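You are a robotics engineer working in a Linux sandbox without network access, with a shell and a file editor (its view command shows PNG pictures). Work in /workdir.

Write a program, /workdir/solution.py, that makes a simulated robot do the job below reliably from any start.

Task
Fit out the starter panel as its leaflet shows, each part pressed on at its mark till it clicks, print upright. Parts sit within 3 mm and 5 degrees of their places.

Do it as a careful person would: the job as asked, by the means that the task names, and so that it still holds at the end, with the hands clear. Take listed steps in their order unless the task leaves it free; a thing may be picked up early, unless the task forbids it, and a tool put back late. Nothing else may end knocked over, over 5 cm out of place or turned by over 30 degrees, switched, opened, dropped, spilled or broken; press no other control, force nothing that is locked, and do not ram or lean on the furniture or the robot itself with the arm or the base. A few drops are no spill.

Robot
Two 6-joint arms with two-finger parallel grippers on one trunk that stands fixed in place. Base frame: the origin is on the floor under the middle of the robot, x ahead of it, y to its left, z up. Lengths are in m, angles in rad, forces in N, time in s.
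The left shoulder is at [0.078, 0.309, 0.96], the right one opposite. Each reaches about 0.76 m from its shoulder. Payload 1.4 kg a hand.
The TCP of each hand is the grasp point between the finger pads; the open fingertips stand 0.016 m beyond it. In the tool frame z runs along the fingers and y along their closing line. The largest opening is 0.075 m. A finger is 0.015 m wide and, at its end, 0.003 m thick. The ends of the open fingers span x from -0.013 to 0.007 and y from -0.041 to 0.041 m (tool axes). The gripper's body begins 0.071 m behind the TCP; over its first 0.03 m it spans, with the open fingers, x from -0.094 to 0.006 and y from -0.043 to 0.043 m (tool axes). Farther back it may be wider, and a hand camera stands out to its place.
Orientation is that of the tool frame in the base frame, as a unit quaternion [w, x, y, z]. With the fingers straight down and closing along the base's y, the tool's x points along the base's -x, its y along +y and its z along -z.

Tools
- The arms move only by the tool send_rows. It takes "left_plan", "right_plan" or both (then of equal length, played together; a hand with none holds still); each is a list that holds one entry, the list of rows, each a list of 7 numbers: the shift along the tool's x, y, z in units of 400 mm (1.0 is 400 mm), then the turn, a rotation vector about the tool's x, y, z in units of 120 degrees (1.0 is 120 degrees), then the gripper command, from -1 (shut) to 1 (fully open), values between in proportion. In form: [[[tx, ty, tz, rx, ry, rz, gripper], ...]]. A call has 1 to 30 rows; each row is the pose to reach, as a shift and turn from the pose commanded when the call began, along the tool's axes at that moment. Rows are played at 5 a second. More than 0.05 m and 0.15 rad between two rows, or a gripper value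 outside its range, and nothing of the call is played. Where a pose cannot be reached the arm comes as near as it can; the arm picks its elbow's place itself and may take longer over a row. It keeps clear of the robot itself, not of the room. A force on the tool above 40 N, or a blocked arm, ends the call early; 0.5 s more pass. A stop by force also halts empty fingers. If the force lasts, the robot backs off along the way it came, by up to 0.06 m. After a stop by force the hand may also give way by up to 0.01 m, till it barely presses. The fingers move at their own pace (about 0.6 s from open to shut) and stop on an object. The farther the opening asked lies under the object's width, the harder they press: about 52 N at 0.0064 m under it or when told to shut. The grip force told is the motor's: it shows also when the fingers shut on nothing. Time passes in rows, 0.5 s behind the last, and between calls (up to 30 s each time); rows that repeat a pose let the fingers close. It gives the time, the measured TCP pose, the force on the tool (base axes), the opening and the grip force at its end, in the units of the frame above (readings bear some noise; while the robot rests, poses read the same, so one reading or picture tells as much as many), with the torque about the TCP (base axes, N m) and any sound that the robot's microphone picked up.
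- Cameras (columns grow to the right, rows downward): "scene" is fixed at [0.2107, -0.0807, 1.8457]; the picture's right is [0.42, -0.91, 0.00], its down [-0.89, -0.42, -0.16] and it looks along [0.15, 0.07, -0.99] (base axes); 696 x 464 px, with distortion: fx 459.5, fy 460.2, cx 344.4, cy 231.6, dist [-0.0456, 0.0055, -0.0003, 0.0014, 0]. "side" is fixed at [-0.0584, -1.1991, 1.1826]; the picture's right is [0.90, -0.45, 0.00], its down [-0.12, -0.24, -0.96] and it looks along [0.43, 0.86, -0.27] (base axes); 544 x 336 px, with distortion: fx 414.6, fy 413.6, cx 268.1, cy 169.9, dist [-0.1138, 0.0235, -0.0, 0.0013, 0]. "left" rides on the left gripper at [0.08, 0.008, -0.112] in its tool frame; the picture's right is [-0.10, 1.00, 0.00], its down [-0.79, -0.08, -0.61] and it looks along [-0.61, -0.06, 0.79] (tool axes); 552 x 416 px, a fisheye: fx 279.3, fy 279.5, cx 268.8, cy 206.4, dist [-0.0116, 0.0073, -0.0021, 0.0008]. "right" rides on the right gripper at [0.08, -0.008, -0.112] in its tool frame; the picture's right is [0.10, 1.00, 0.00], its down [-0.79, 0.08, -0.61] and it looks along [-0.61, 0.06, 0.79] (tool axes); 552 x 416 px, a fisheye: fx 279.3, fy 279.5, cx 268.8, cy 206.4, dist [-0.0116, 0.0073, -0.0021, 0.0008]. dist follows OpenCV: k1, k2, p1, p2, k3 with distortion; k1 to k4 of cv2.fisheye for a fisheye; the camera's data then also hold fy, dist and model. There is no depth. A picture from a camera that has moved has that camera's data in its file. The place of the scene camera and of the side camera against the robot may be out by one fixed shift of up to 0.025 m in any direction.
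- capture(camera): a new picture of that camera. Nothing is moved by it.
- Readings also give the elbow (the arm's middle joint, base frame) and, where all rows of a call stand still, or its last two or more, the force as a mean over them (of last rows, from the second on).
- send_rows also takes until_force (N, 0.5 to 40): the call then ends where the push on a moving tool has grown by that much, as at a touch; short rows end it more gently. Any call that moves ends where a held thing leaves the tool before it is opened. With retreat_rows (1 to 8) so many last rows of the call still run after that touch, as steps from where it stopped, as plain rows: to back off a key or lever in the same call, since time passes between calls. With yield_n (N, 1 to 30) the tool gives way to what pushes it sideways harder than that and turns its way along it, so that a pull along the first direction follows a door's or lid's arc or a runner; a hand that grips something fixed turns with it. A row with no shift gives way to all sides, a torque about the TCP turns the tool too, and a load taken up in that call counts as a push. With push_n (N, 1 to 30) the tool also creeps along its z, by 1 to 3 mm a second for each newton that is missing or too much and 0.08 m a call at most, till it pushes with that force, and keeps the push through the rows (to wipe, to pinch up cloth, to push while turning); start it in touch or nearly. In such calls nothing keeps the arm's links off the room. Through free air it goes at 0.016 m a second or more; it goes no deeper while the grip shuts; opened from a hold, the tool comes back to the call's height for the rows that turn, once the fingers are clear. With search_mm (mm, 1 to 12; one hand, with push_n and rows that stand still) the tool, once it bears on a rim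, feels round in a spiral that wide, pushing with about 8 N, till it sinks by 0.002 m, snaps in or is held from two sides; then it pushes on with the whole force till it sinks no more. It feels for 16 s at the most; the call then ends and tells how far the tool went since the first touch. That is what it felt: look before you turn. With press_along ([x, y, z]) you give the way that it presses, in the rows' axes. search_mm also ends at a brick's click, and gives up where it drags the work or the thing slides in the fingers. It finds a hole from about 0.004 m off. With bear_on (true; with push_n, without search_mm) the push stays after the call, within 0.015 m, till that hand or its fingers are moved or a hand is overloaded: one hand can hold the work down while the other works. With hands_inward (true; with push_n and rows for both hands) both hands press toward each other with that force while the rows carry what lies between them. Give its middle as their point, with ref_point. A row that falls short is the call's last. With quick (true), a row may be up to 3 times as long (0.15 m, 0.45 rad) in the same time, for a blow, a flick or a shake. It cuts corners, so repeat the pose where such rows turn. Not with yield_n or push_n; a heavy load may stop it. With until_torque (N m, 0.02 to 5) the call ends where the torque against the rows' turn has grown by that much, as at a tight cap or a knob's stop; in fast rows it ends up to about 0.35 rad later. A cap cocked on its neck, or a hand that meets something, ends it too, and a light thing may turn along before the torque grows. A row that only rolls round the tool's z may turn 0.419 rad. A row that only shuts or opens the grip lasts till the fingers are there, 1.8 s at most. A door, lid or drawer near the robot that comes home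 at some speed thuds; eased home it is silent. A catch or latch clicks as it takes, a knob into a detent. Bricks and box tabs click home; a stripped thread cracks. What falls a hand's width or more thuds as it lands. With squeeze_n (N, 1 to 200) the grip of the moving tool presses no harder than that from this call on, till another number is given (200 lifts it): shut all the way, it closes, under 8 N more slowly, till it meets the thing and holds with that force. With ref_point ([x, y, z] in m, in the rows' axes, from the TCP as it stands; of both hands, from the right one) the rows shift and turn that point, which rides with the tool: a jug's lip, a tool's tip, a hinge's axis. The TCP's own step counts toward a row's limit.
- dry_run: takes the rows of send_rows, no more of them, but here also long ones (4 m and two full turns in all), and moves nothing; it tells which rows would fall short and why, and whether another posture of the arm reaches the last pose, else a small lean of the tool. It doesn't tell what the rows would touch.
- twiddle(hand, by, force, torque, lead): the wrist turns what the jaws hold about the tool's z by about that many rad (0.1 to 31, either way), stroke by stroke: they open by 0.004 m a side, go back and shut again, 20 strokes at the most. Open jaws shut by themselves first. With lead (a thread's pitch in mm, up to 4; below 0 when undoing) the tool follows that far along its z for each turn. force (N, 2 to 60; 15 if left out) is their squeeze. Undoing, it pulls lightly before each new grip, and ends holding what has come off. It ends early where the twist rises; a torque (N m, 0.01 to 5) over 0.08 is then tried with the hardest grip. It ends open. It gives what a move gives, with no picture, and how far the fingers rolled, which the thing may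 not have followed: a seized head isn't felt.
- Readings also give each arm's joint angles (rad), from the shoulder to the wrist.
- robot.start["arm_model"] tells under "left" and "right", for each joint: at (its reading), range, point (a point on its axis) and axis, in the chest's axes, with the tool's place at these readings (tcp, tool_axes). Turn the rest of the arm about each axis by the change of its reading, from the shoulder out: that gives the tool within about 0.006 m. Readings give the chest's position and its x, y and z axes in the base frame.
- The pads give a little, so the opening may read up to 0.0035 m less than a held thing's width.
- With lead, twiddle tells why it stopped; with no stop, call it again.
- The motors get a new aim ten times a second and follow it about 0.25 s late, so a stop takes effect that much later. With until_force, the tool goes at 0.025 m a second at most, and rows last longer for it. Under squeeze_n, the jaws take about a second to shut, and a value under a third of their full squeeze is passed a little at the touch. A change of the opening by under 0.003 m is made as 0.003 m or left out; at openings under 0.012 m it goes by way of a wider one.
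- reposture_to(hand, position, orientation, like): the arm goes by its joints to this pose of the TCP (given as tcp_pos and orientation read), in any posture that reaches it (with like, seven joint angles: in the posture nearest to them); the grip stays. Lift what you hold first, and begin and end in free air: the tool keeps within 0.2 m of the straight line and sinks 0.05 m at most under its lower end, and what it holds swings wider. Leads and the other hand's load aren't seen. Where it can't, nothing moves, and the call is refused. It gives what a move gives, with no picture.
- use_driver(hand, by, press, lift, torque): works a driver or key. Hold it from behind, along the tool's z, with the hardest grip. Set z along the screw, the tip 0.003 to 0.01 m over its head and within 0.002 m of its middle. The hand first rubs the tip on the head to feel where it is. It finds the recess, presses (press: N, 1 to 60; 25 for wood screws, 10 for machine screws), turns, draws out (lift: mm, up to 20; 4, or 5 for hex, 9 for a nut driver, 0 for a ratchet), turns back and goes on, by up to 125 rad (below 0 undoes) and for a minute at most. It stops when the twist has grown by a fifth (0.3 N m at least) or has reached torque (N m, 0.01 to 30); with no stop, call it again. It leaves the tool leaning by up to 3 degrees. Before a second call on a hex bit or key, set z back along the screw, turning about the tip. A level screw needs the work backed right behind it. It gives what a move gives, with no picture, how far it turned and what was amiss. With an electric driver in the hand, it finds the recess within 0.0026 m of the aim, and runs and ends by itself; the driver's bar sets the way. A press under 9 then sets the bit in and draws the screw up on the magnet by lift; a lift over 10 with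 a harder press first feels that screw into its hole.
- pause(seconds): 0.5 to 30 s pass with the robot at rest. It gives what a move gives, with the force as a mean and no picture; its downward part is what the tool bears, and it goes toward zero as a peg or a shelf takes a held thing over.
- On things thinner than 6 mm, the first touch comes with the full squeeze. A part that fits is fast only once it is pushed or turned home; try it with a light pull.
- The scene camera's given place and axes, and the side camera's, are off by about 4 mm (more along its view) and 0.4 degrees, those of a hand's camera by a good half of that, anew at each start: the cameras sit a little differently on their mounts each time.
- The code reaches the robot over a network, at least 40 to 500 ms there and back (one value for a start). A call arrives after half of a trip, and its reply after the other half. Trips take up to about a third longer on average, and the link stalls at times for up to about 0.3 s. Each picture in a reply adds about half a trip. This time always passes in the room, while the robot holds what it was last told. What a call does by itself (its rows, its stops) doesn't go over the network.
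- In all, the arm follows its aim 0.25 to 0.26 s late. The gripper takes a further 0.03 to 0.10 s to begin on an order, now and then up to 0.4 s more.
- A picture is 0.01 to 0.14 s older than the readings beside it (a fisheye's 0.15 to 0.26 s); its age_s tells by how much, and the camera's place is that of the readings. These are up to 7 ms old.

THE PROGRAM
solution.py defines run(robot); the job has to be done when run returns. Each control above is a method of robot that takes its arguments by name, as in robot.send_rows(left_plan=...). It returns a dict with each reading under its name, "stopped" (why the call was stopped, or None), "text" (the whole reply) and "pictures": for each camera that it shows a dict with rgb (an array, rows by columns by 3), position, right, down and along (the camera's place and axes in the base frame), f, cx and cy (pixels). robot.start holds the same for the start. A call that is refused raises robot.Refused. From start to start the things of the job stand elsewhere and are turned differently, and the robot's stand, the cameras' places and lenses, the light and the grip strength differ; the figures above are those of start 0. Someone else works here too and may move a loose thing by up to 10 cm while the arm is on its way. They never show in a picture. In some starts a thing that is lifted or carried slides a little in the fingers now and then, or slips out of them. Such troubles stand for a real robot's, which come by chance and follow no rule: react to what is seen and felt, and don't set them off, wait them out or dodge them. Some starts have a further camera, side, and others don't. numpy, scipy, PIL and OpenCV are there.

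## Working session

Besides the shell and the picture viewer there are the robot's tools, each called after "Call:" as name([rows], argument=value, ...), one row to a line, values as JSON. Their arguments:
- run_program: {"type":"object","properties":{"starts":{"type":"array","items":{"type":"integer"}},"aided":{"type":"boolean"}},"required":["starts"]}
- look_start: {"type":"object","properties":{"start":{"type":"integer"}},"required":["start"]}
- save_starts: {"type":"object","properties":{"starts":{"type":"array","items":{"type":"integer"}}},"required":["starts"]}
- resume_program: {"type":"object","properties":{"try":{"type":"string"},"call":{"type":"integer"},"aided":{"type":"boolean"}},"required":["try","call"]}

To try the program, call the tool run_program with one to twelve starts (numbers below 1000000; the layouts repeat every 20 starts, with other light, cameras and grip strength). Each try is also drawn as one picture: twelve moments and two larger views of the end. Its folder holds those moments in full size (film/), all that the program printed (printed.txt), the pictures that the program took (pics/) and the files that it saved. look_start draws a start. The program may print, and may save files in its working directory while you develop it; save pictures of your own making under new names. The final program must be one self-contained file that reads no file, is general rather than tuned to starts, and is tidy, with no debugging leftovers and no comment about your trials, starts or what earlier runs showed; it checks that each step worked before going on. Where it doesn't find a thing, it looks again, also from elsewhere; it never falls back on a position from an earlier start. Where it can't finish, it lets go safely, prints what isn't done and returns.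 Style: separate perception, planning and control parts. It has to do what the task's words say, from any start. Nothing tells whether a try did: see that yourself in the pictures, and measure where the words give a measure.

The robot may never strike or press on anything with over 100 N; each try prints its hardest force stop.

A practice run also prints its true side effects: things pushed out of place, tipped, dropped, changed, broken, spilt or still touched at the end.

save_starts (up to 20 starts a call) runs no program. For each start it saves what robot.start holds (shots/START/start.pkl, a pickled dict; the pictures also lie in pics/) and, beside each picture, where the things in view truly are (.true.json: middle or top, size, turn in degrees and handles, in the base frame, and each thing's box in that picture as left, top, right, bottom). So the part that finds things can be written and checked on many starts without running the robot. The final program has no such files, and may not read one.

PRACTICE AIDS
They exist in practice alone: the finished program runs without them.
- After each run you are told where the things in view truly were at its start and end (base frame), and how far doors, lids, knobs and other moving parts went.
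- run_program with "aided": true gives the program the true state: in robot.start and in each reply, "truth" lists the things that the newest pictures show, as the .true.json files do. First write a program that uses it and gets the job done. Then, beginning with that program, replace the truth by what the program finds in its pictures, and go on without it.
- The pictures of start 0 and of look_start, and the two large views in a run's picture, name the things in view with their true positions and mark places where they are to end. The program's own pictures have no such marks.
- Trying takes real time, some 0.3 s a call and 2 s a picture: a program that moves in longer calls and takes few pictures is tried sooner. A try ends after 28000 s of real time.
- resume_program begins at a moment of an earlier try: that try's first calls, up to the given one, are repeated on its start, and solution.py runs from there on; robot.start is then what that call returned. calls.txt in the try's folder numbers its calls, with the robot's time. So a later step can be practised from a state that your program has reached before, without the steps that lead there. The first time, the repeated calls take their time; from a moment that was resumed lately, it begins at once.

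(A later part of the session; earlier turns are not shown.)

View /workdir/tmp/a.png

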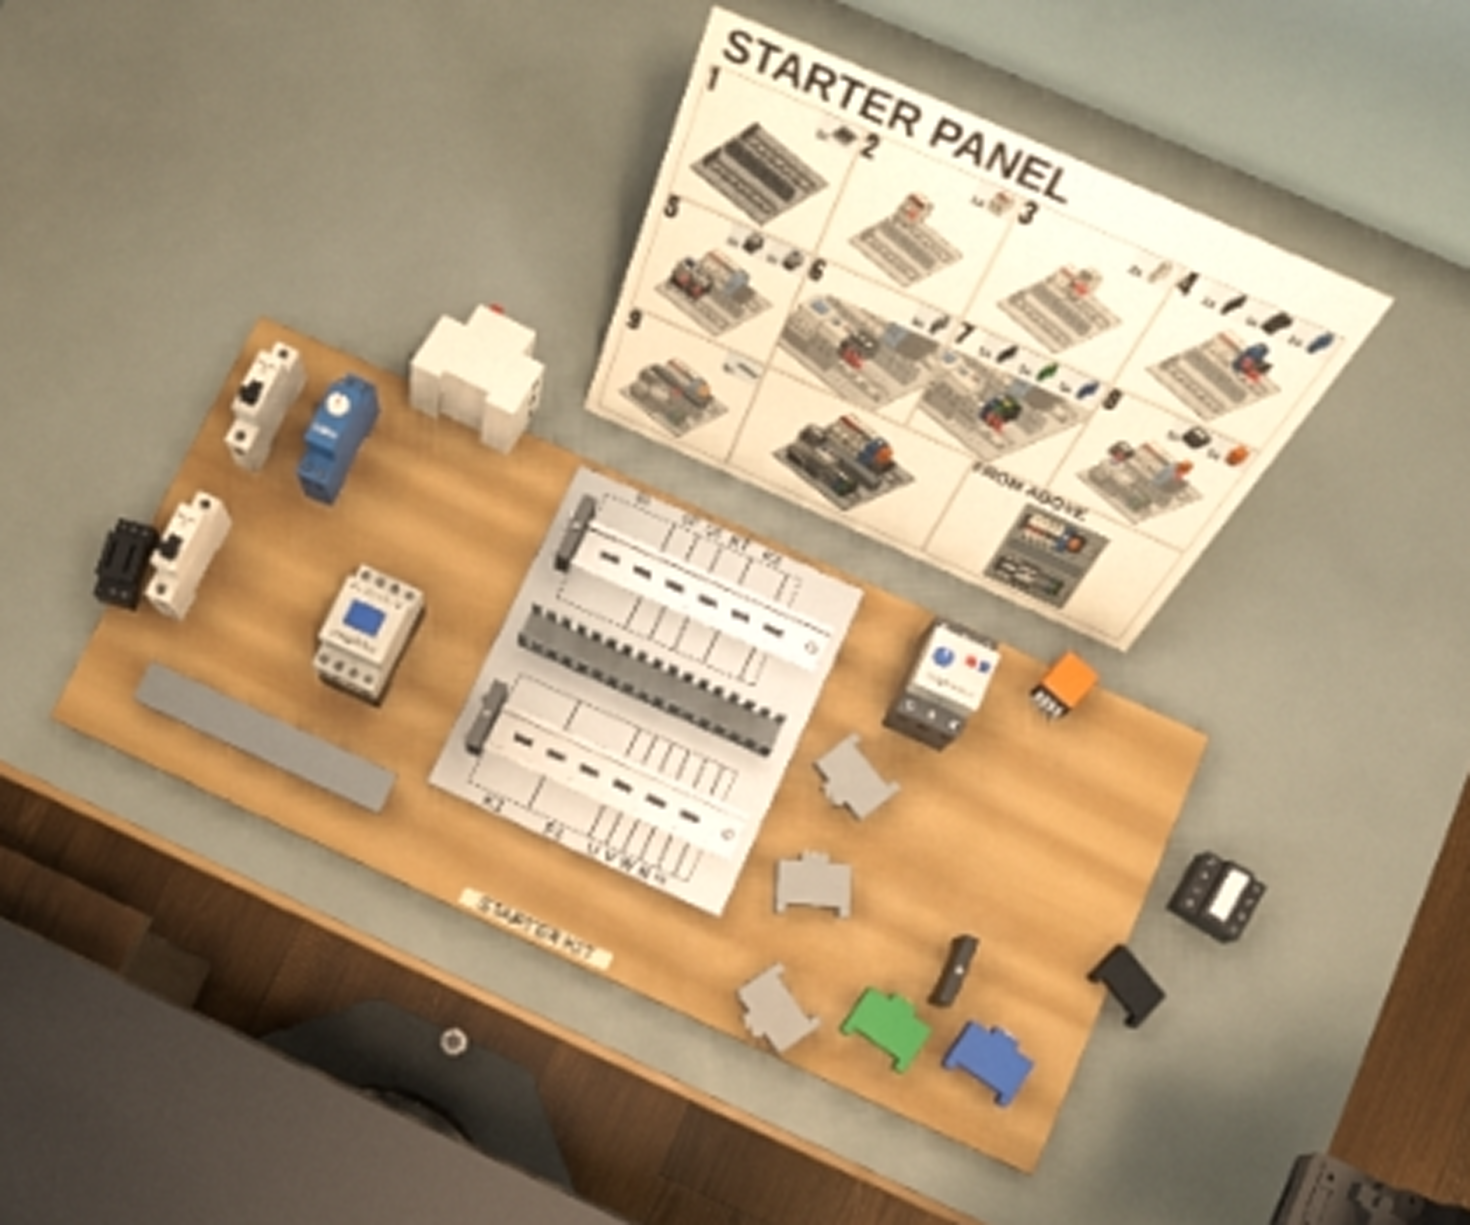

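View /workdir/tmp/m0.png

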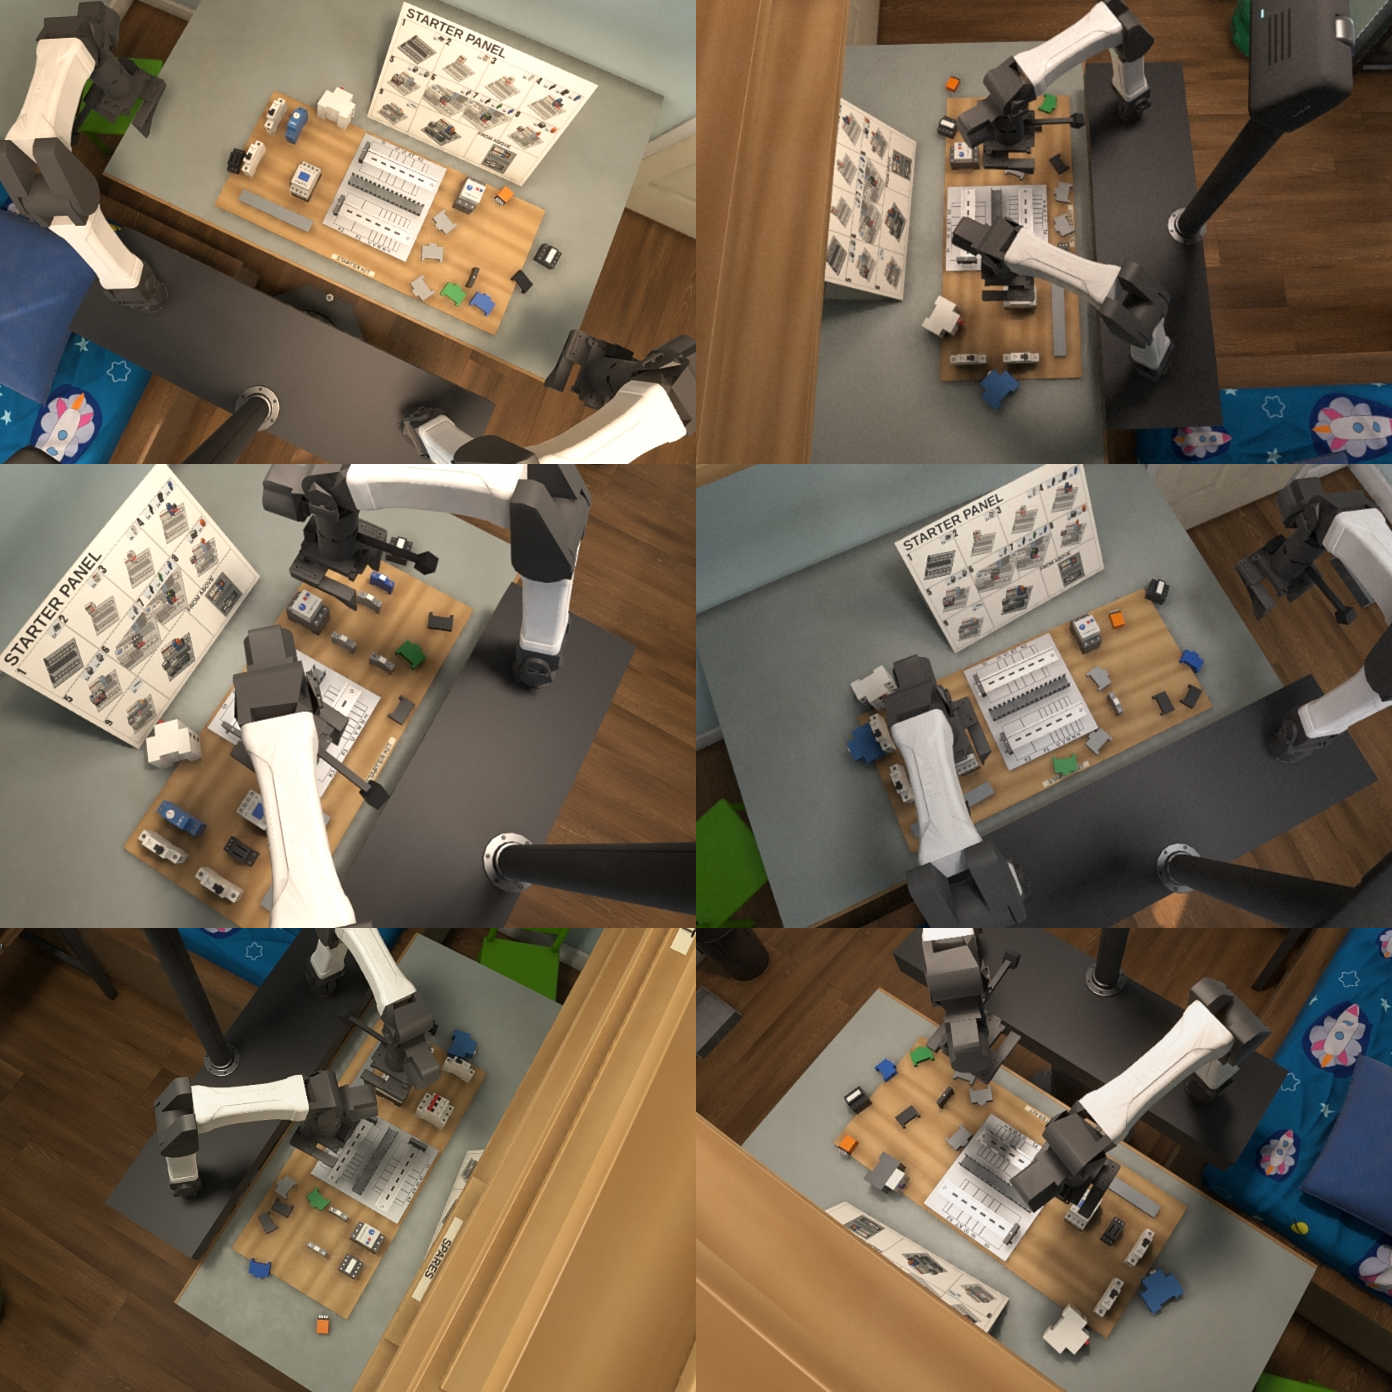

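View /workdir/tmp/m1.png

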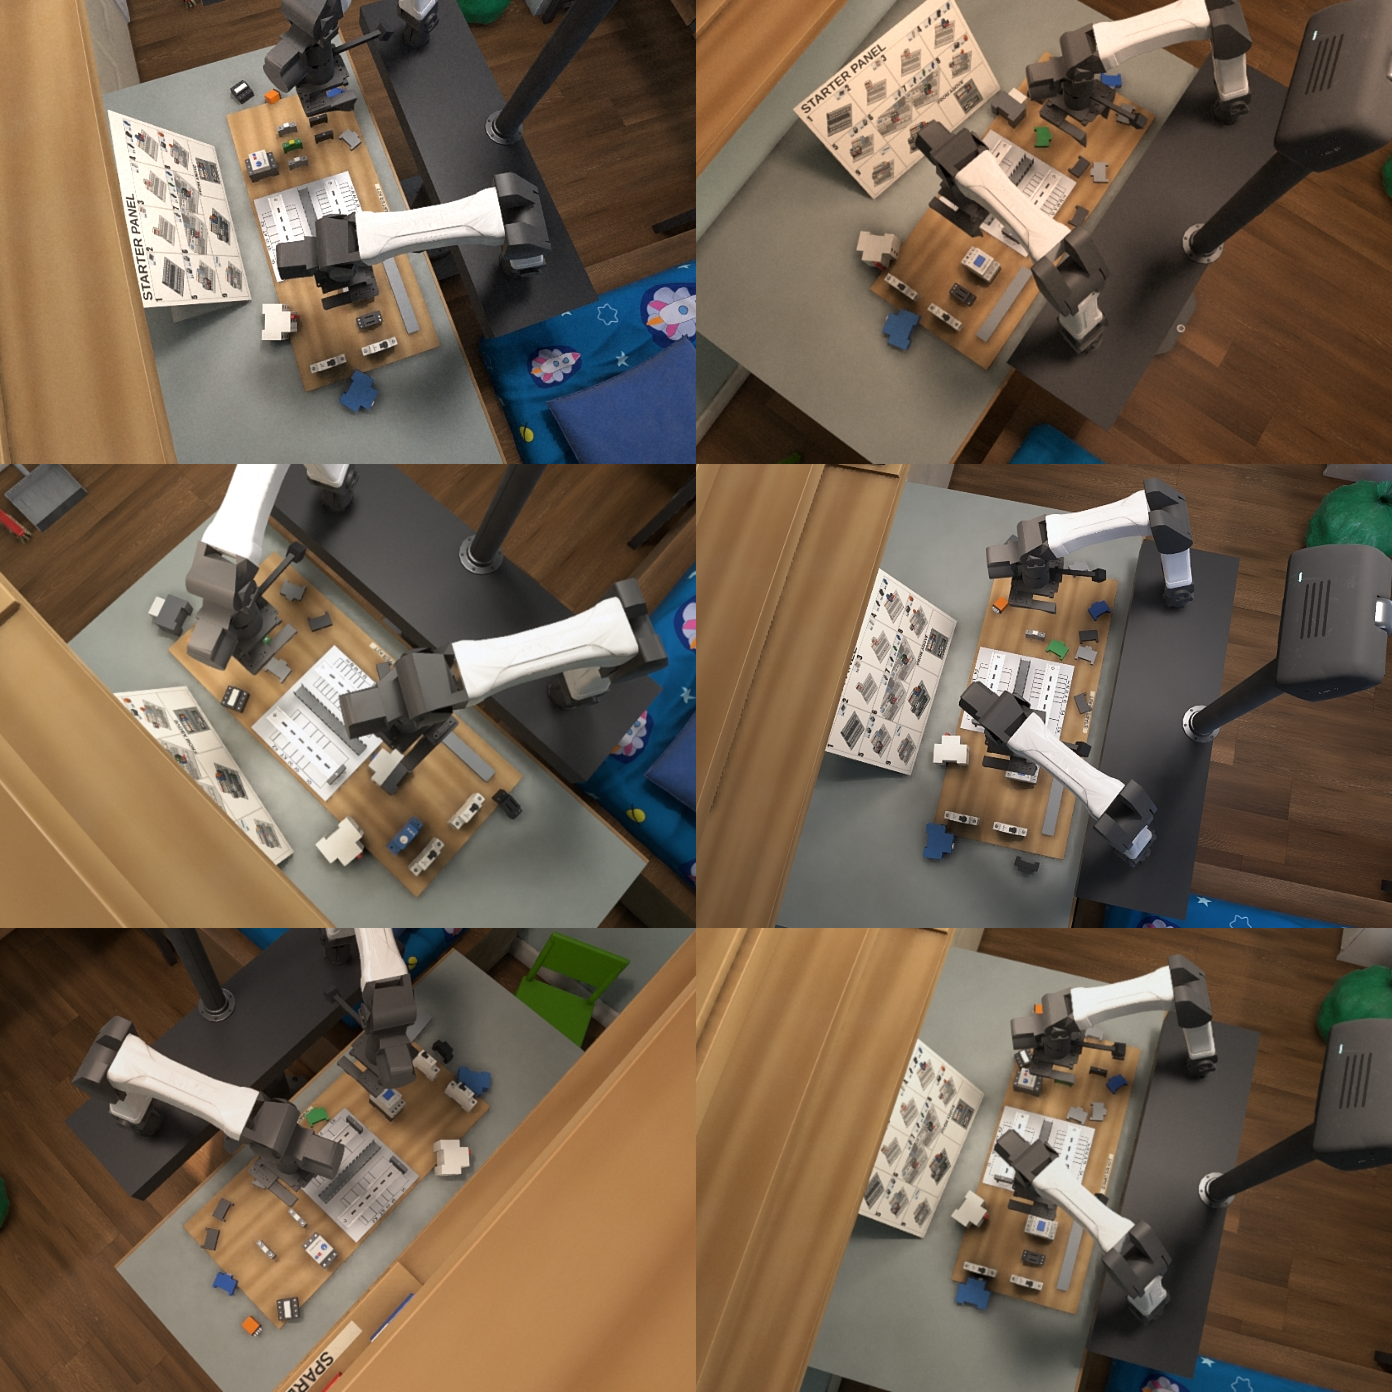

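View /workdir/tmp/m2.png

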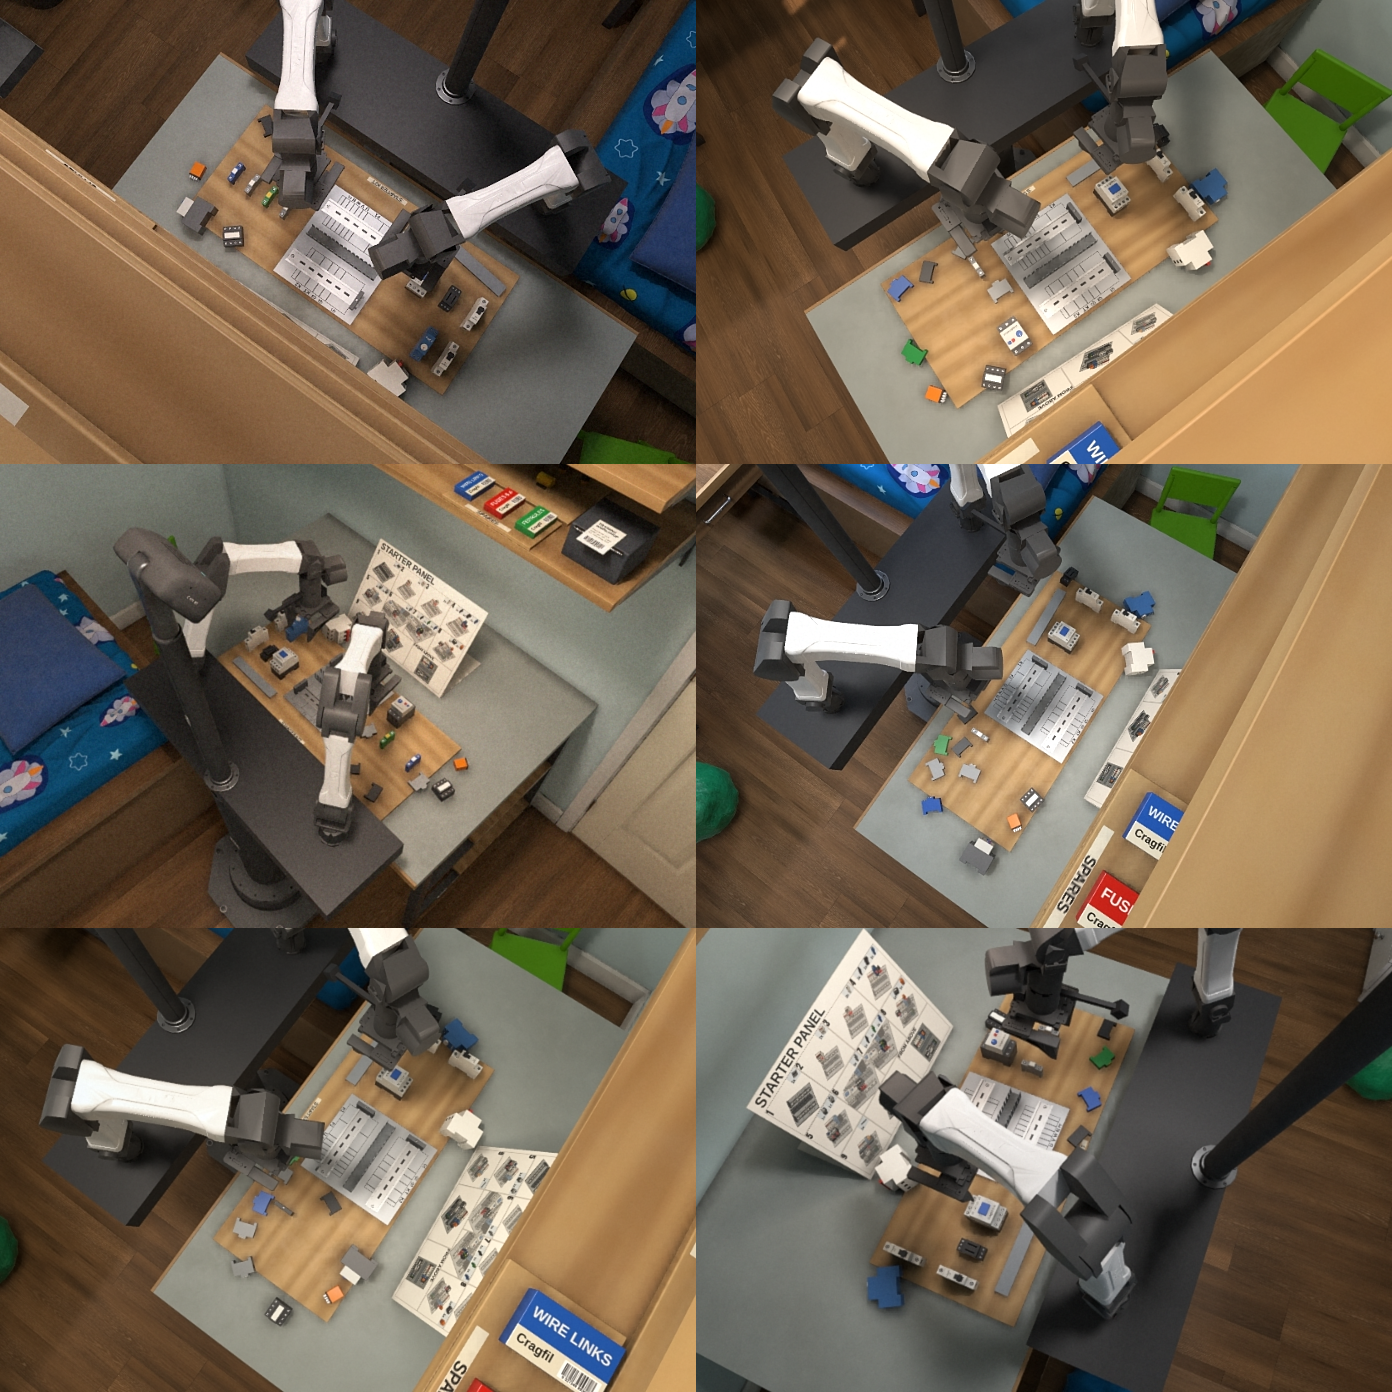

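```bash
cd /workdir; cat > tmp/truth.py <<'E'
import json,glob,collections
T=collections.defaultdict(list)
for i in range(20):
    seen={}
    for f in glob.glob(f'shots/{i}/pics/*.true.json'):
        for t in json.load(open(f))['things']:
            seen[(t['name'],tuple(t.get('centre',t.get('top'))))]=t
    for t in seen.values(): T[t['name']].append((i,t))
    print(i,len(seen),end='; ')
for n,l in T.items():
    print('\n',n,l[0][1]['size'], set(k for _,t in l for k in t))
    print(' | '.join(f"{i}:{t['centre'][0]:.2f},{t['centre'][1]:.2f} y{t['yaw']:.0f} t{t['tilt']}" for i,t in l))
E
python3 tmp/truth.py
```

```text
0 16; 1 16; 2 16; 3 16; 4 16; 5 16; 6 16; 7 16; 8 16; 9 16; 10 16; 11 16; 12 16; 13 16; 14 16; 15 16; 16 16; 17 16; 18 16; 19 16; 
 wide breaker [0.053, 0.08, 0.074] {'box', 'yaw', 'centre', 'tilt', 'size', 'foot_top_z', 'name'}
0:0.65,0.15 y0 t101 | 1:0.51,0.18 y32 t90 | 2:0.55,0.11 y0 t96 | 3:0.55,0.40 y8 t80 | 4:0.46,0.19 y-90 t0 | 5:0.61,0.35 y0 t91 | 6:0.58,0.25 y0 t79 | 7:0.56,0.39 y0 t87 | 8:0.55,0.20 y0 t91 | 9:0.52,0.17 y18 t90 | 10:0.60,0.14 y0 t97 | 11:0.52,0.19 y-9 t90 | 12:0.56,0.25 y-17 t80 | 13:0.60,0.20 y0 t100 | 14:0.56,0.23 y0 t89 | 15:0.65,0.25 y0 t98 | 16:0.64,0.19 y0 t90 | 17:0.56,0.23 y0 t94 | 18:0.62,0.21 y-97 t90 | 19:0.53,0.14 y0 t90

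 narrow breaker [0.018, 0.08, 0.074] {'box', 'yaw', 'centre', 'tilt', 'size', 'foot_top_z', 'name'}
0:0.56,0.28 y-90 t0 | 0:0.44,0.28 y-90 t0 | 1:0.46,0.28 y-90 t0 | 1:0.34,0.28 y-90 t0 | 2:0.46,0.28 y-90 t0 | 2:0.34,0.28 y-90 t0 | 3:0.46,0.42 y-90 t0 | 3:0.34,0.42 y-90 t0 | 4:0.46,0.33 y-90 t0 | 4:0.34,0.33 y-90 t0 | 5:0.51,0.38 y-90 t0 | 5:0.39,0.38 y-90 t0 | 6:0.51,0.38 y-90 t0 | 6:0.39,0.38 y-90 t0 | 7:0.46,0.42 y-90 t0 | 7:0.34,0.42 y-90 t0 | 8:0.46,0.33 y-90 t0 | 8:0.34,0.33 y-90 t0 | 9:0.46,0.33 y-90 t0 | 9:0.34,0.33 y-90 t0 | 10:0.51,0.28 y-90 t0 | 10:0.39,0.28 y-90 t0 | 11:0.46,0.33 y-90 t0 | 11:0.34,0.33 y-90 t0 | 12:0.46,0.33 y-90 t0 | 12:0.34,0.33 y-90 t0 | 13:0.51,0.28 y-90 t0 | 13:0.39,0.28 y-90 t0 | 14:0.46,0.38 y-90 t0 | 14:0.34,0.38 y-90 t0 | 15:0.56,0.33 y-90 t0 | 15:0.44,0.33 y-90 t0 | 16:0.56,0.33 y-90 t0 | 16:0.44,0.33 y-90 t0 | 17:0.46,0.38 y-90 t0 | 17:0.34,0.38 y-90 t0 | 18:0.51,0.28 y-90 t0 | 18:0.39,0.28 y-90 t0 | 19:0.46,0.28 y-90 t0 | 19:0.34,0.28 y-90 t0

 blue timer [0.022, 0.08, 0.07] {'box', 'yaw', 'centre', 'tilt', 'size', 'foot_top_z', 'name'}
0:0.56,0.22 y-90 t0 | 1:0.40,0.34 y90 t84 | 2:0.46,0.22 y-90 t0 | 3:0.45,0.47 y89 t90 | 4:0.44,0.40 y90 t92 | 5:0.43,0.45 y66 t81 | 6:0.46,0.46 y82 t94 | 7:0.41,0.50 y90 t92 | 8:0.46,0.27 y-90 t0 | 9:0.50,0.39 y90 t89 | 10:0.51,0.33 y90 t83 | 11:0.46,0.38 y90 t78 | 12:0.46,0.27 y-90 t0 | 13:0.51,0.35 y88 t90 | 14:0.46,0.32 y-90 t0 | 15:0.57,0.40 y90 t86 | 16:0.50,0.38 y90 t81 | 17:0.47,0.45 y90 t94 | 18:0.55,0.36 y93 t95 | 19:0.44,0.36 y90 t92

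 relay socket [0.027, 0.058, 0.03] {'box', 'yaw', 'centre', 'tilt', 'size', 'foot_top_z', 'name'}
0:0.42,0.32 y99 t0 | 1:0.23,0.03 y179 t0 | 2:0.34,0.21 y-90 t0 | 3:0.34,0.36 y-90 t0 | 4:0.32,0.41 y-83 t90 | 5:0.39,0.31 y-90 t0 | 6:0.39,0.31 y-90 t0 | 7:0.34,0.36 y-90 t0 | 8:0.27,0.38 y-4 t11 | 9:0.28,0.40 y161 t90 | 10:0.39,0.35 y-115 t90 | 11:0.34,0.26 y-90 t0 | 12:0.34,0.26 y-90 t0 | 13:0.32,0.34 y84 t25 | 14:0.34,0.31 y-90 t0 | 15:0.34,0.37 y176 t11 | 16:0.41,0.40 y-78 t90 | 17:0.34,0.31 y-90 t0 | 18:0.39,0.21 y-90 t0 | 19:0.34,0.21 y-90 t0

 end stop [0.01, 0.048, 0.033] {'box', 'yaw', 'centre', 'tilt', 'size', 'foot_top_z', 'name'}
0:0.44,-0.43 y-90 t95 | 0:0.40,-0.32 y-90 t0 | 1:0.23,-0.22 y29 t90 | 1:0.30,-0.32 y-90 t0 | 2:0.24,-0.36 y106 t90 | 2:0.22,-0.16 y176 t90 | 3:0.24,-0.23 y-145 t90 | 3:0.25,-0.17 y-87 t90 | 4:0.25,-0.22 y-81 t90 | 4:0.24,-0.27 y-117 t90 | 5:0.35,-0.17 y-90 t0 | 5:0.43,-0.21 y-101 t90 | 6:0.35,-0.17 y-90 t0 | 6:0.35,-0.21 y-90 t0 | 7:0.28,-0.05 y174 t90 | 7:0.22,0.06 y-174 t90 | 8:0.24,0.01 y-29 t90 | 8:0.25,-0.17 y59 t90 | 9:0.23,-0.02 y30 t90 | 9:0.25,-0.20 y-66 t90 | 10:0.32,-0.39 y32 t90 | 10:0.29,-0.33 y-160 t90 | 11:0.26,-0.34 y-174 t90 | 11:0.30,-0.27 y-90 t0 | 12:0.24,-0.33 y142 t90 | 12:0.28,-0.13 y-88 t90 | 13:0.28,-0.13 y-41 t90 | 13:0.29,-0.31 y-132 t90 | 14:0.25,-0.16 y-135 t90 | 14:0.25,-0.25 y-69 t90 | 15:0.37,-0.22 y163 t90 | 15:0.33,-0.14 y-12 t90 | 16:0.40,-0.21 y-90 t0 | 16:0.48,-0.14 y62 t90 | 17:0.22,-0.01 y-17 t90 | 17:0.26,-0.29 y0 t90 | 18:0.33,-0.20 y177 t90 | 18:0.40,-0.43 y-90 t81 | 19:0.41,-0.19 y-53 t90 | 19:0.28,-0.34 y12 t90

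 rail contactor [0.045, 0.076, 0.079] {'box', 'yaw', 'centre', 'tilt', 'size', 'foot_top_z', 'name'}
0:0.44,0.14 y-90 t0 | 1:0.34,0.14 y-90 t0 | 2:0.34,0.14 y-90 t0 | 3:0.34,0.28 y-90 t0 | 4:0.34,0.18 y-90 t0 | 5:0.39,0.23 y-90 t0 | 6:0.39,0.23 y-90 t0 | 7:0.34,0.28 y-90 t0 | 8:0.38,0.16 y-42 t90 | 9:0.34,0.18 y-90 t0 | 10:0.39,0.14 y-90 t0 | 11:0.34,0.18 y-90 t0 | 12:0.34,0.18 y-90 t0 | 13:0.39,0.14 y-90 t0 | 14:0.34,0.23 y-90 t0 | 15:0.44,0.18 y-90 t0 | 16:0.44,0.18 y-90 t0 | 17:0.34,0.23 y-90 t0 | 18:0.39,0.14 y-90 t0 | 19:0.34,0.14 y-90 t0

 overload relay [0.045, 0.072, 0.073] {'box', 'yaw', 'centre', 'tilt', 'size', 'foot_top_z', 'name'}
0:0.57,-0.23 y-90 t0 | 1:0.47,-0.23 y-90 t0 | 2:0.47,-0.23 y-90 t0 | 3:0.47,-0.08 y-90 t0 | 4:0.47,-0.18 y-90 t0 | 5:0.56,-0.15 y-4 t90 | 6:0.52,-0.13 y-90 t0 | 7:0.51,-0.08 y-43 t90 | 8:0.47,-0.42 y113 t90 | 9:0.47,-0.40 y-90 t97 | 10:0.52,-0.23 y-90 t0 | 11:0.47,-0.18 y-90 t0 | 12:0.52,-0.34 y13 t90 | 13:0.52,-0.23 y-90 t0 | 14:0.47,-0.13 y-90 t0 | 15:0.57,-0.41 y115 t90 | 16:0.61,-0.23 y9 t90 | 17:0.47,-0.13 y-90 t0 | 18:0.52,-0.23 y-90 t0 | 19:0.49,-0.24 y135 t90

 grey terminal [0.012, 0.05, 0.042] {'box', 'yaw', 'centre', 'tilt', 'size', 'foot_top_z', 'name'}
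0:0.33,-0.22 y109 t90 | 0:0.49,-0.20 y113 t90 | 0:0.41,-0.21 y19 t90 | 1:0.23,-0.14 y0 t90 | 1:0.23,-0.05 y21 t90 | 1:0.34,-0.20 y-71 t90 | 2:0.38,-0.21 y-90 t0 | 2:0.38,-0.32 y-90 t0 | 2:0.30,-0.21 y-90 t0 | 3:0.24,0.01 y20 t90 | 3:0.37,-0.07 y-46 t90 | 3:0.30,-0.07 y-90 t0 | 4:0.38,-0.17 y-90 t0 | 4:0.38,-0.27 y-90 t0 | 4:0.23,-0.17 y147 t90 | 5:0.30,-0.10 y32 t90 | 5:0.41,-0.08 y57 t90 | 5:0.27,-0.17 y-165 t90 | 6:0.43,-0.12 y-90 t0 | 6:0.43,-0.21 y-90 t0 | 6:0.28,-0.14 y-136 t90 | 7:0.23,0.13 y-7 t90 | 7:0.27,-0.23 y15 t90 | 7:0.24,-0.06 y26 t90 | 8:0.39,-0.16 y175 t90 | 8:0.38,-0.27 y-90 t0 | 8:0.24,-0.27 y19 t90 | 9:0.38,-0.17 y-90 t0 | 9:0.31,-0.38 y-90 t102 | 9:0.24,-0.15 y-57 t90 | 10:0.43,-0.21 y-90 t0 | 10:0.43,-0.32 y-90 t0 | 10:0.30,-0.20 y17 t90 | 11:0.27,-0.16 y-178 t90 | 11:0.34,-0.38 y-90 t109 | 11:0.32,-0.13 y-53 t90 | 12:0.38,-0.17 y-90 t0 | 12:0.38,-0.27 y-90 t0 | 12:0.28,-0.24 y10 t90 | 13:0.29,-0.21 y24 t90 | 13:0.42,-0.20 y154 t90 | 13:0.35,-0.21 y-90 t0 | 14:0.37,-0.10 y-76 t90 | 14:0.36,-0.31 y-91 t90 | 14:0.25,-0.10 y-117 t90 | 15:0.43,-0.26 y74 t90 | 15:0.35,-0.30 y44 t90 | 15:0.40,-0.17 y-90 t0 | 16:0.40,-0.38 y-90 t99 | 16:0.35,-0.31 y-39 t90 | 16:0.34,-0.15 y65 t90 | 17:0.38,-0.12 y-90 t0 | 17:0.38,-0.21 y-90 t0 | 17:0.23,0.10 y119 t90 | 18:0.29,-0.37 y-89 t90 | 18:0.29,-0.08 y12 t90 | 18:0.28,-0.21 y-22 t90 | 19:0.34,-0.18 y65 t90 | 19:0.26,-0.19 y59 t90 | 19:0.30,-0.21 y-90 t0

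 blue terminal [0.012, 0.05, 0.042] {'box', 'yaw', 'centre', 'tilt', 'size', 'foot_top_z', 'name'}
0:0.35,-0.36 y0 t90 | 1:0.36,-0.43 y-90 t81 | 2:0.38,-0.36 y-90 t0 | 3:0.32,-0.28 y-90 t103 | 4:0.29,-0.38 y-90 t109 | 5:0.37,-0.33 y-90 t86 | 6:0.28,-0.28 y-16 t90 | 7:0.34,-0.29 y-90 t81 | 8:0.38,-0.32 y-90 t0 | 9:0.23,-0.27 y-23 t90 | 10:0.42,-0.43 y-90 t78 | 11:0.24,-0.25 y-16 t90 | 12:0.38,-0.32 y-90 t0 | 13:0.28,-0.39 y-167 t90 | 14:0.38,-0.27 y-90 t0 | 15:0.39,-0.39 y-90 t82 | 16:0.35,-0.23 y-173 t90 | 17:0.23,-0.10 y-95 t90 | 18:0.41,-0.22 y-37 t90 | 19:0.24,-0.29 y-177 t90

 green terminal [0.012, 0.05, 0.042] {'box', 'yaw', 'centre', 'tilt', 'size', 'foot_top_z', 'name'}
0:0.35,-0.29 y0 t90 | 1:0.25,-0.39 y116 t90 | 2:0.26,-0.27 y-65 t90 | 3:0.23,0.09 y128 t90 | 4:0.32,-0.16 y-66 t90 | 5:0.29,-0.28 y-87 t90 | 6:0.43,-0.17 y-90 t0 | 7:0.40,-0.06 y-120 t90 | 8:0.38,-0.21 y-90 t0 | 9:0.32,-0.15 y-66 t90 | 10:0.28,-0.01 y117 t90 | 11:0.38,-0.21 y-90 t0 | 12:0.38,-0.21 y-90 t0 | 13:0.42,-0.43 y-90 t103 | 14:0.38,-0.17 y-90 t0 | 15:0.32,-0.24 y-155 t90 | 16:0.33,-0.10 y4 t90 | 17:0.24,-0.21 y116 t90 | 18:0.43,-0.27 y-90 t0 | 19:0.35,-0.43 y-90 t105

 orange relay [0.021, 0.027, 0.041] {'box', 'yaw', 'centre', 'tilt', 'size', 'foot_top_z', 'name'}
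0:0.61,-0.31 y-18 t90 | 1:0.51,-0.46 y65 t90 | 2:0.47,-0.42 y-93 t90 | 3:0.48,-0.17 y165 t90 | 4:0.48,-0.41 y-62 t90 | 5:0.56,-0.28 y-179 t90 | 6:0.44,-0.33 y-90 t80 | 7:0.42,-0.30 y-44 t90 | 8:0.47,-0.33 y-90 t0 | 9:0.49,-0.23 y-109 t90 | 10:0.53,-0.46 y-177 t90 | 11:0.51,-0.41 y-165 t90 | 12:0.43,-0.40 y-170 t90 | 13:0.53,-0.44 y-140 t90 | 14:0.49,-0.35 y148 t90 | 15:0.60,-0.30 y139 t90 | 16:0.60,-0.31 y58 t90 | 17:0.42,-0.35 y72 t90 | 18:0.49,-0.44 y-90 t80 | 19:0.42,-0.43 y-90 t68

 black contact block [0.044, 0.046, 0.032] {'box', 'yaw', 'centre', 'tilt', 'size', 'foot_top_z', 'name'}
0:0.52,-0.46 y-7 t0 | 1:0.52,-0.33 y157 t0 | 2:0.39,-0.46 y-77 t0 | 3:0.50,-0.29 y-45 t10 | 4:0.47,-0.26 y-90 t0 | 5:0.47,-0.33 y162 t13 | 6:0.52,-0.37 y-158 t0 | 7:0.47,-0.16 y-90 t0 | 8:0.50,-0.17 y24 t0 | 9:0.39,-0.38 y66 t15 | 10:0.56,-0.37 y-38 t0 | 11:0.50,-0.25 y129 t0 | 12:0.51,-0.23 y-50 t0 | 13:0.57,-0.32 y-135 t0 | 14:0.39,-0.37 y170 t0 | 15:0.60,-0.23 y-102 t0 | 16:0.52,-0.41 y-90 t0 | 17:0.51,-0.20 y170 t0 | 18:0.54,-0.31 y163 t0 | 19:0.50,-0.33 y59 t0
```

```bash
cd /workdir; mkdir -p dev; cat > dev/base0.py <<'E'
import numpy as np, pickle, time, os, sys
from scipy.spatial.transform import Rotation as Rot
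def q2R(q): return Rot.from_quat([q[1],q[2],q[3],q[0]]).as_matrix()
def rv(v): return Rot.from_rotvec(v).as_matrix()
def Rx(d): return rv([np.radians(d),0,0])
def Ry(d): return rv([0,np.radians(d),0])
def Rz(d): return rv([0,0,np.radians(d)])
DOWN=np.diag([-1.,1,-1])
LOG=[]
class Arm:
    def __init__(s,robot,h):
        s.r=robot; s.h=h; s.last=robot.start
        s.p=np.array(robot.start[h+'_tcp_pos']); s.R=q2R(robot.start[h+'_orientation']); s.g=robot.start[h+'_finger_gap']/0.0375-1
        s.g=min(1,s.g)
    def meas(s): return np.array(s.last[s.h+'_tcp_pos']),q2R(s.last[s.h+'_orientation'])
    def move(s,p=None,R=None,gap=None,step=0.04,astep=0.13,hold=0,tag='',**kw):
        p=s.p if p is None else np.array(p,float); R=s.R if R is None else R
        if gap is not None: s.g=float(np.clip(gap/0.0375-1,-1,1))
        d=s.R.T@(p-s.p); w=Rot.from_matrix(s.R.T@R).as_rotvec()
        n=int(max(1,np.ceil(np.linalg.norm(d)/step),np.ceil(np.linalg.norm(w)/astep)))
        n=min(n,30-hold)
        rows=[[*(d*k/n/0.4),*(w*k/n/np.radians(120)),s.g] for k in range(1,n+1)]
        rows+= [rows[-1]]*hold
        rows=[[float(x) for x in r] for r in rows]
        t=time.time()
        s.last=s.r.send_rows(**{s.h+'_plan':[rows]},**kw)
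        s.p,s.R=p,R
        mp,mR=s.meas()
        print(s.h,tag,'t=%.1f'%s.last['clock'],'cmd',p.round(4),'err',((mp-p)*1000).round(1),np.degrees(Rot.from_matrix(mR@R.T).as_rotvec()).round(1),'F',s.last[s.h+'_wrist_force'],'gap',s.last[s.h+'_finger_gap'],s.last[s.h+'_grasp_force'],s.last['stopped'],list(s.last.get('pictures',{})),'rt %.1f'%(time.time()-t))
        LOG.append(dict(kind='move',tag=tag,h=s.h,p=p,R=R,rep=s.last))
        return s.last
    def snap(s,cam=None,tag=''):
        r=s.r.capture(camera=cam or s.h); LOG.append(dict(kind='cap',tag=tag,h=s.h,cam=cam or s.h,rep=r,prev=s.last)); return r
def save(): pickle.dump(LOG,open('log.pkl','wb'))
E
cat > dev/e1.py <<'E'
def run(robot):
    print(os.getcwd(), os.listdir('.'), sys.version, os.cpu_count())
    L=Arm(robot,'left'); R=Arm(robot,'right')
    try:
        r=R.move([0.45,-0.2,1.0],DOWN); print(r['text']); print(r.keys())
        r=R.snap(); print(r['text'], r.keys())
        for y in (-0.27,-0.17,-0.07,0.03):
            R.move([0.68,y,0.90],Ry(-30)@DOWN,hold=2); R.snap()
        for y in (0.03,-0.07,-0.17,-0.27):
            R.move([0.66,y,0.825],Ry(-20)@DOWN,hold=2); R.snap()
        R.move([0.58,-0.04,0.85],DOWN,hold=2); R.snap()
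        R.move([0.57,-0.04,0.79],Ry(15)@DOWN,hold=2); R.snap()
        R.move([0.46,-0.04,0.79],Ry(15)@DOWN,hold=2); R.snap()
    finally: save()
E
cat dev/base0.py dev/e1.py > solution.py
python3 - <<'E'
import json,pickle
for i in range(20):
    d=pickle.load(open(f'/workdir/shots/{i}/start.pkl','rb'))
    t=json.load(open(f'/workdir/shots/{i}/pics/000_scene.true.json'))['things']
    print(i,min(x['foot_top_z'][0] for x in t),[x['foot_top_z'][0] for x in t if x['name']=='narrow breaker'],d['chest position'],d['left_tcp_pos'],d['right_tcp_pos'],d['pictures']['scene']['position'],d['pictures']['scene']['f'],d['pictures']['left']['f'],d['pictures']['left']['rgb'].shape,list(d['pictures']))
E
```

```text
0 0.718 [0.729, 0.729] [-0.0001, -0.0001, 0.9598] [0.3519, 0.482, 0.9524] [0.2394, -0.4907, 1.0074] [ 0.2107 -0.0807  1.8457] 459.5 279.3 (416, 552, 3) ['scene', 'right', 'left', 'side']
1 0.72 [0.729, 0.729] [0.0001, 0.0002, 0.9603] [0.3076, 0.1234, 0.9517] [0.3072, -0.1258, 1.0037] [0.3087 0.406  2.1275] 580.9 279.3 (416, 552, 3) ['scene', 'right', 'left', 'side']
2 0.717 [0.729, 0.729] [-0.0, 0.0002, 0.9601] [0.2718, 0.0307, 0.9796] [0.3634, -0.245, 0.9512] [0.1796 0.1211 1.7271] 527.0 279.3 (416, 552, 3) ['scene', 'right', 'left', 'side']
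3 0.719 [0.729, 0.729] [0.0002, 0.0001, 0.9601] [0.2795, 0.281, 0.9501] [0.3039, -0.3845, 0.95] [0.1313 0.1991 1.8039] 482.8 279.3 (416, 552, 3) ['scene', 'right', 'left', 'side']
4 0.718 [0.729, 0.729] [0.0, 0.0001, 0.9598] [0.3114, 0.1161, 0.9874] [0.2606, -0.0742, 0.9835] [ 0.5169 -0.3685  2.1141] 556.4 279.3 (416, 552, 3) ['scene', 'right', 'left', 'side']
5 0.72 [0.729, 0.729] [0.0001, -0.0001, 0.9599] [0.3471, 0.1859, 0.9516] [0.2628, -0.0623, 0.9902] [0.5774 0.2551 1.775 ] 478.4 279.3 (416, 552, 3) ['scene', 'right', 'left', 'side']
6 0.718 [0.729, 0.729] [-0.0002, 0.0001, 0.9601] [0.3789, 0.2232, 0.952] [0.3086, -0.1209, 0.9972] [0.461  0.3526 1.7907] 435.9 279.3 (416, 552, 3) ['scene', 'right', 'left', 'side']
7 0.719 [0.729, 0.729] [0.0001, -0.0001, 0.9601] [0.3259, 0.2261, 1.0041] [0.2696, -0.0477, 0.9517] [0.0782 0.4512 2.0945] 592.6 279.3 (416, 552, 3) ['scene', 'right', 'left', 'side']
8 0.72 [0.729, 0.729] [0.0001, -0.0002, 0.96] [0.3081, 0.1239, 0.9981] [0.3602, -0.1587, 0.9521] [0.5092 0.1458 1.7962] 505.2 279.3 (416, 552, 3) ['scene', 'right', 'left', 'side']
9 0.719 [0.729, 0.729] [-0.0, 0.0001, 0.9599] [0.3023, 0.1442, 1.0166] [0.3391, -0.1997, 0.9513] [0.2592 0.293  2.1468] 561.7 279.3 (416, 552, 3) ['scene', 'right', 'left', 'side']
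10 0.717 [0.729, 0.729] [0.0001, 0.0001, 0.9599] [0.3182, 0.0944, 0.9524] [0.3578, -0.1626, 0.9516] [ 0.5884 -0.2289  1.794 ] 446.2 279.3 (416, 552, 3) ['scene', 'right', 'left', 'side']
11 0.72 [0.729, 0.729] [0.0002, -0.0001, 0.9602] [0.31, 0.1184, 0.9524] [0.3536, -0.1757, 0.952] [0.3021 0.3008 2.1349] 534.6 279.3 (416, 552, 3) ['scene', 'right', 'left', 'side']
12 0.72 [0.729, 0.729] [0.0001, 0.0, 0.9599] [0.3065, 0.1346, 0.9813] [0.3067, -0.1302, 0.9763] [0.551  0.108  2.1158] 593.0 279.3 (416, 552, 3) ['scene', 'right', 'left', 'side']
13 0.719 [0.729, 0.729] [0.0001, 0.0001, 0.9601] [0.3071, 0.127, 0.9516] [0.2964, -0.1522, 1.0008] [ 0.5731 -0.2093  1.7849] 458.8 279.3 (416, 552, 3) ['scene', 'right', 'left', 'side']
14 0.72 [0.729, 0.729] [-0.0001, 0.0002, 0.9599] [0.3586, 0.1668, 0.952] [0.3127, -0.1148, 0.9517] [-0.271  -0.7192  2.2104] 593.0 279.3 (416, 552, 3) ['scene', 'right', 'left', 'side']
15 0.717 [0.729, 0.729] [0.0001, 0.0002, 0.96] [0.2901, 0.1641, 1.0171] [0.3144, -0.1039, 0.9517] [ 0.6016 -0.1997  1.8103] 396.3 279.3 (416, 552, 3) ['scene', 'right', 'left', 'side']
16 0.719 [0.729, 0.729] [-0.0001, 0.0, 0.9598] [0.3596, 0.1652, 0.952] [0.3053, -0.1327, 0.9738] [ 0.5538 -0.1964  1.7855] 440.1 279.3 (416, 552, 3) ['scene', 'right', 'left', 'side']
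17 0.718 [0.729, 0.729] [0.0, 0.0002, 0.96] [0.3374, 0.2074, 0.9514] [0.3168, -0.1043, 0.9511] [0.1615 0.3839 1.7567] 483.9 279.3 (416, 552, 3) ['scene', 'right', 'left', 'side']
18 0.718 [0.729, 0.729] [-0.0001, -0.0, 0.9602] [0.31, 0.1184, 0.9514] [0.2935, -0.1567, 0.993] [0.5606 0.0828 1.7995] 466.5 279.3 (416, 552, 3) ['scene', 'right', 'left', 'side']
19 0.718 [0.729, 0.729] [-0.0, 0.0001, 0.96] [0.2619, 0.0818, 0.9853] [0.3005, -0.142, 0.9957] [0.456  0.2565 2.1227] 534.0 279.3 (416, 552, 3) ['scene', 'right', 'left', 'side']
```

Call:
run_program(starts=[0], aided=true)

```text
start 0: the program ran to its end; ended at 18 s after 24 calls; force stops 0; side effects: none; picture: runs/002_start0/film.png
truly, at the start (base frame, m): wide breaker middle [0.648, 0.147, 0.752], turned 0.0 degrees; narrow breaker middle [0.558, 0.275, 0.766], turned -90.0 degrees; narrow breaker middle [0.438, 0.275, 0.766], turned -90.0 degrees; blue timer middle [0.558, 0.218, 0.764], turned -90.0 degrees; relay socket middle [0.417, 0.317, 0.744], turned 99.0 degrees; end stop middle [0.441, -0.429, 0.732], turned -90.0 degrees; rail contactor middle [0.438, 0.135, 0.768], turned -90.0 degrees; overload relay middle [0.573, -0.23, 0.765], turned -90.0 degrees; grey terminal middle [0.325, -0.218, 0.735], turned 109.0 degrees; grey terminal middle [0.492, -0.205, 0.735], turned 113.0 degrees; grey terminal middle [0.414, -0.208, 0.735], turned 19.0 degrees; blue terminal middle [0.355, -0.363, 0.735], turned 0.0 degrees; green terminal middle [0.347, -0.292, 0.735], turned 0.0 degrees; end stop middle [0.398, -0.315, 0.745], turned -90.0 degrees; orange relay middle [0.611, -0.31, 0.739], turned -18.0 degrees; black contact block middle [0.523, -0.463, 0.736], turned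 -7.0 degrees
truly, at the end (base frame, m): wide breaker middle [0.648, 0.147, 0.752], turned 0.0 degrees; narrow breaker middle [0.558, 0.275, 0.766], turned -90.0 degrees; narrow breaker middle [0.438, 0.275, 0.766], turned -90.0 degrees; blue timer middle [0.558, 0.218, 0.764], turned -90.0 degrees; relay socket middle [0.417, 0.317, 0.744], turned 99.0 degrees; end stop middle [0.441, -0.429, 0.732], turned -90.0 degrees; rail contactor middle [0.438, 0.135, 0.768], turned -90.0 degrees; overload relay middle [0.573, -0.23, 0.765], turned -90.0 degrees; grey terminal middle [0.325, -0.218, 0.735], turned 109.0 degrees; grey terminal middle [0.492, -0.205, 0.735], turned 113.0 degrees; grey terminal middle [0.414, -0.208, 0.735], turned 19.0 degrees; blue terminal middle [0.355, -0.363, 0.735], turned 0.0 degrees; green terminal middle [0.347, -0.292, 0.735], turned 0.0 degrees; end stop middle [0.398, -0.315, 0.745], turned -90.0 degrees; orange relay middle [0.611, -0.31, 0.739], turned -18.0 degrees; black contact block middle [0.523, -0.463, 0.736], turned -7.0 degrees
ight_finger_gap: 0.075
right_grasp_force: 0.0
right_joint angles: [0.134, 0.508, 0.0, 1.101, 1.513, 1.567, 0.117]
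right_elbow: [0.2071, -0.2801, 1.1911]
right hand out of reach, approached as far as the arm can: row 8 (row 8: joint 4 at its end (1 is at the shoulder); short by 0.02 m and 0.0 rad)
right joints allow a turn about the tool's z of: [1.92, -2.269]
chest position: [-0.0001, -0.0001, 0.9598]
chest axes: [[1.0, 0.0001, 0.0], [-0.0001, 1.0, 0.0], [0.0, 0.0, 1.0]]
dict_keys(['stopped', 'text', 'clock', 'left_tcp_pos', 'left_orientation', 'left_wrist_force', 'left_wrist_torque', 'left_finger_gap', 'left_grasp_force', 'left_joint angles', 'left_elbow', 'right_tcp_pos', 'right_orientation', 'right_wrist_force', 'right_wrist_torque', 'right_finger_gap', 'right_grasp_force', 'right_joint angles', 'right_elbow', 'right hand out of reach, approached as far as the arm can', "right joints allow a turn about the tool's z of", 'chest position', 'chest axes', 'truth', 'pictures'])
taken dict_keys(['stopped', 'text', 'taken', 'truth', 'pictures'])
right  t=4.8 cmd [ 0.68 -0.27  0.9 ] err [-39.6 -45.5   6.8] [-0.3 -0.1 -0.6] F [-0.2, 0.2, 0.6] gap 0.075 0.0 None [] rt 1.2
right  t=6.4 cmd [ 0.68 -0.17  0.9 ] err [-36.8 -45.2  11. ] [ 0.2 -1.6  0.9] F [-11.6, -1.8, -1.2] gap 0.075 0.0 None [] rt 0.8
right  t=7.5 cmd [ 0.68 -0.07  0.9 ] err [ -36.6 -133.3    9.8] [ 0.4 -1.5  0.3] F [-6.4, -1.6, 0.9] gap 0.075 0.0 None [] rt 0.5
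right  t=8.3 cmd [0.68 0.03 0.9 ] err [ -38.5 -221.2   10.4] [ 0.3 -1.6  0.6] F [-1.7, 0.5, 2.7] gap 0.075 0.0 None [] rt 0.4
right  t=9.8 cmd [0.66  0.03  0.825] err [ -40.5 -222.5    2. ] [-0.4 -1.2  0.3] F [-2.1, -0.8, 1.0] gap 0.075 0.2 None [] rt 0.6
right  t=11.5 cmd [ 0.66  -0.07   0.825] err [ -41.1 -222.6  -10.2] [-0.3  0.9 -0.9] F [11.5, 0.3, -0.2] gap 0.075 0.0 None [] rt 0.7
right  t=13.1 cmd [ 0.66  -0.17   0.825] err [ -38.1 -225.5    8. ] [-0.4 -1.5 -1. ] F [-5.7, 1.3, 1.0] gap 0.075 0.1 None [] rt 0.8
right  t=14.0 cmd [ 0.66  -0.27   0.825] err [ -38.2 -125.3    7.9] [-0.3 -1.5 -0.9] F [-7.1, 1.4, 0.8] gap 0.075 0.0 None [] rt 0.4
right  t=15.6 cmd [ 0.58 -0.04  0.85] err [  -7.7 -196.7    2.2] [  0.8 -10.1   1.1] F [-5.7, -0.6, 0.8] gap 0.075 0.1 None [] rt 0.9
right  t=16.5 cmd [ 0.57 -0.04  0.79] err [  -4.4 -196.2   57.8] [  0.7 -23.1   0.6] F [-1.6, -0.8, 0.9] gap 0.075 0.0 None [] rt 0.5
right  t=18.2 cmd [ 0.46 -0.04  0.79] err [  -3.1 -203.     1.5] [  0.3 -20.    0.3] F [8.0, 1.1, -1.6] gap 0.075 0.1 None [] rt 0.8
```

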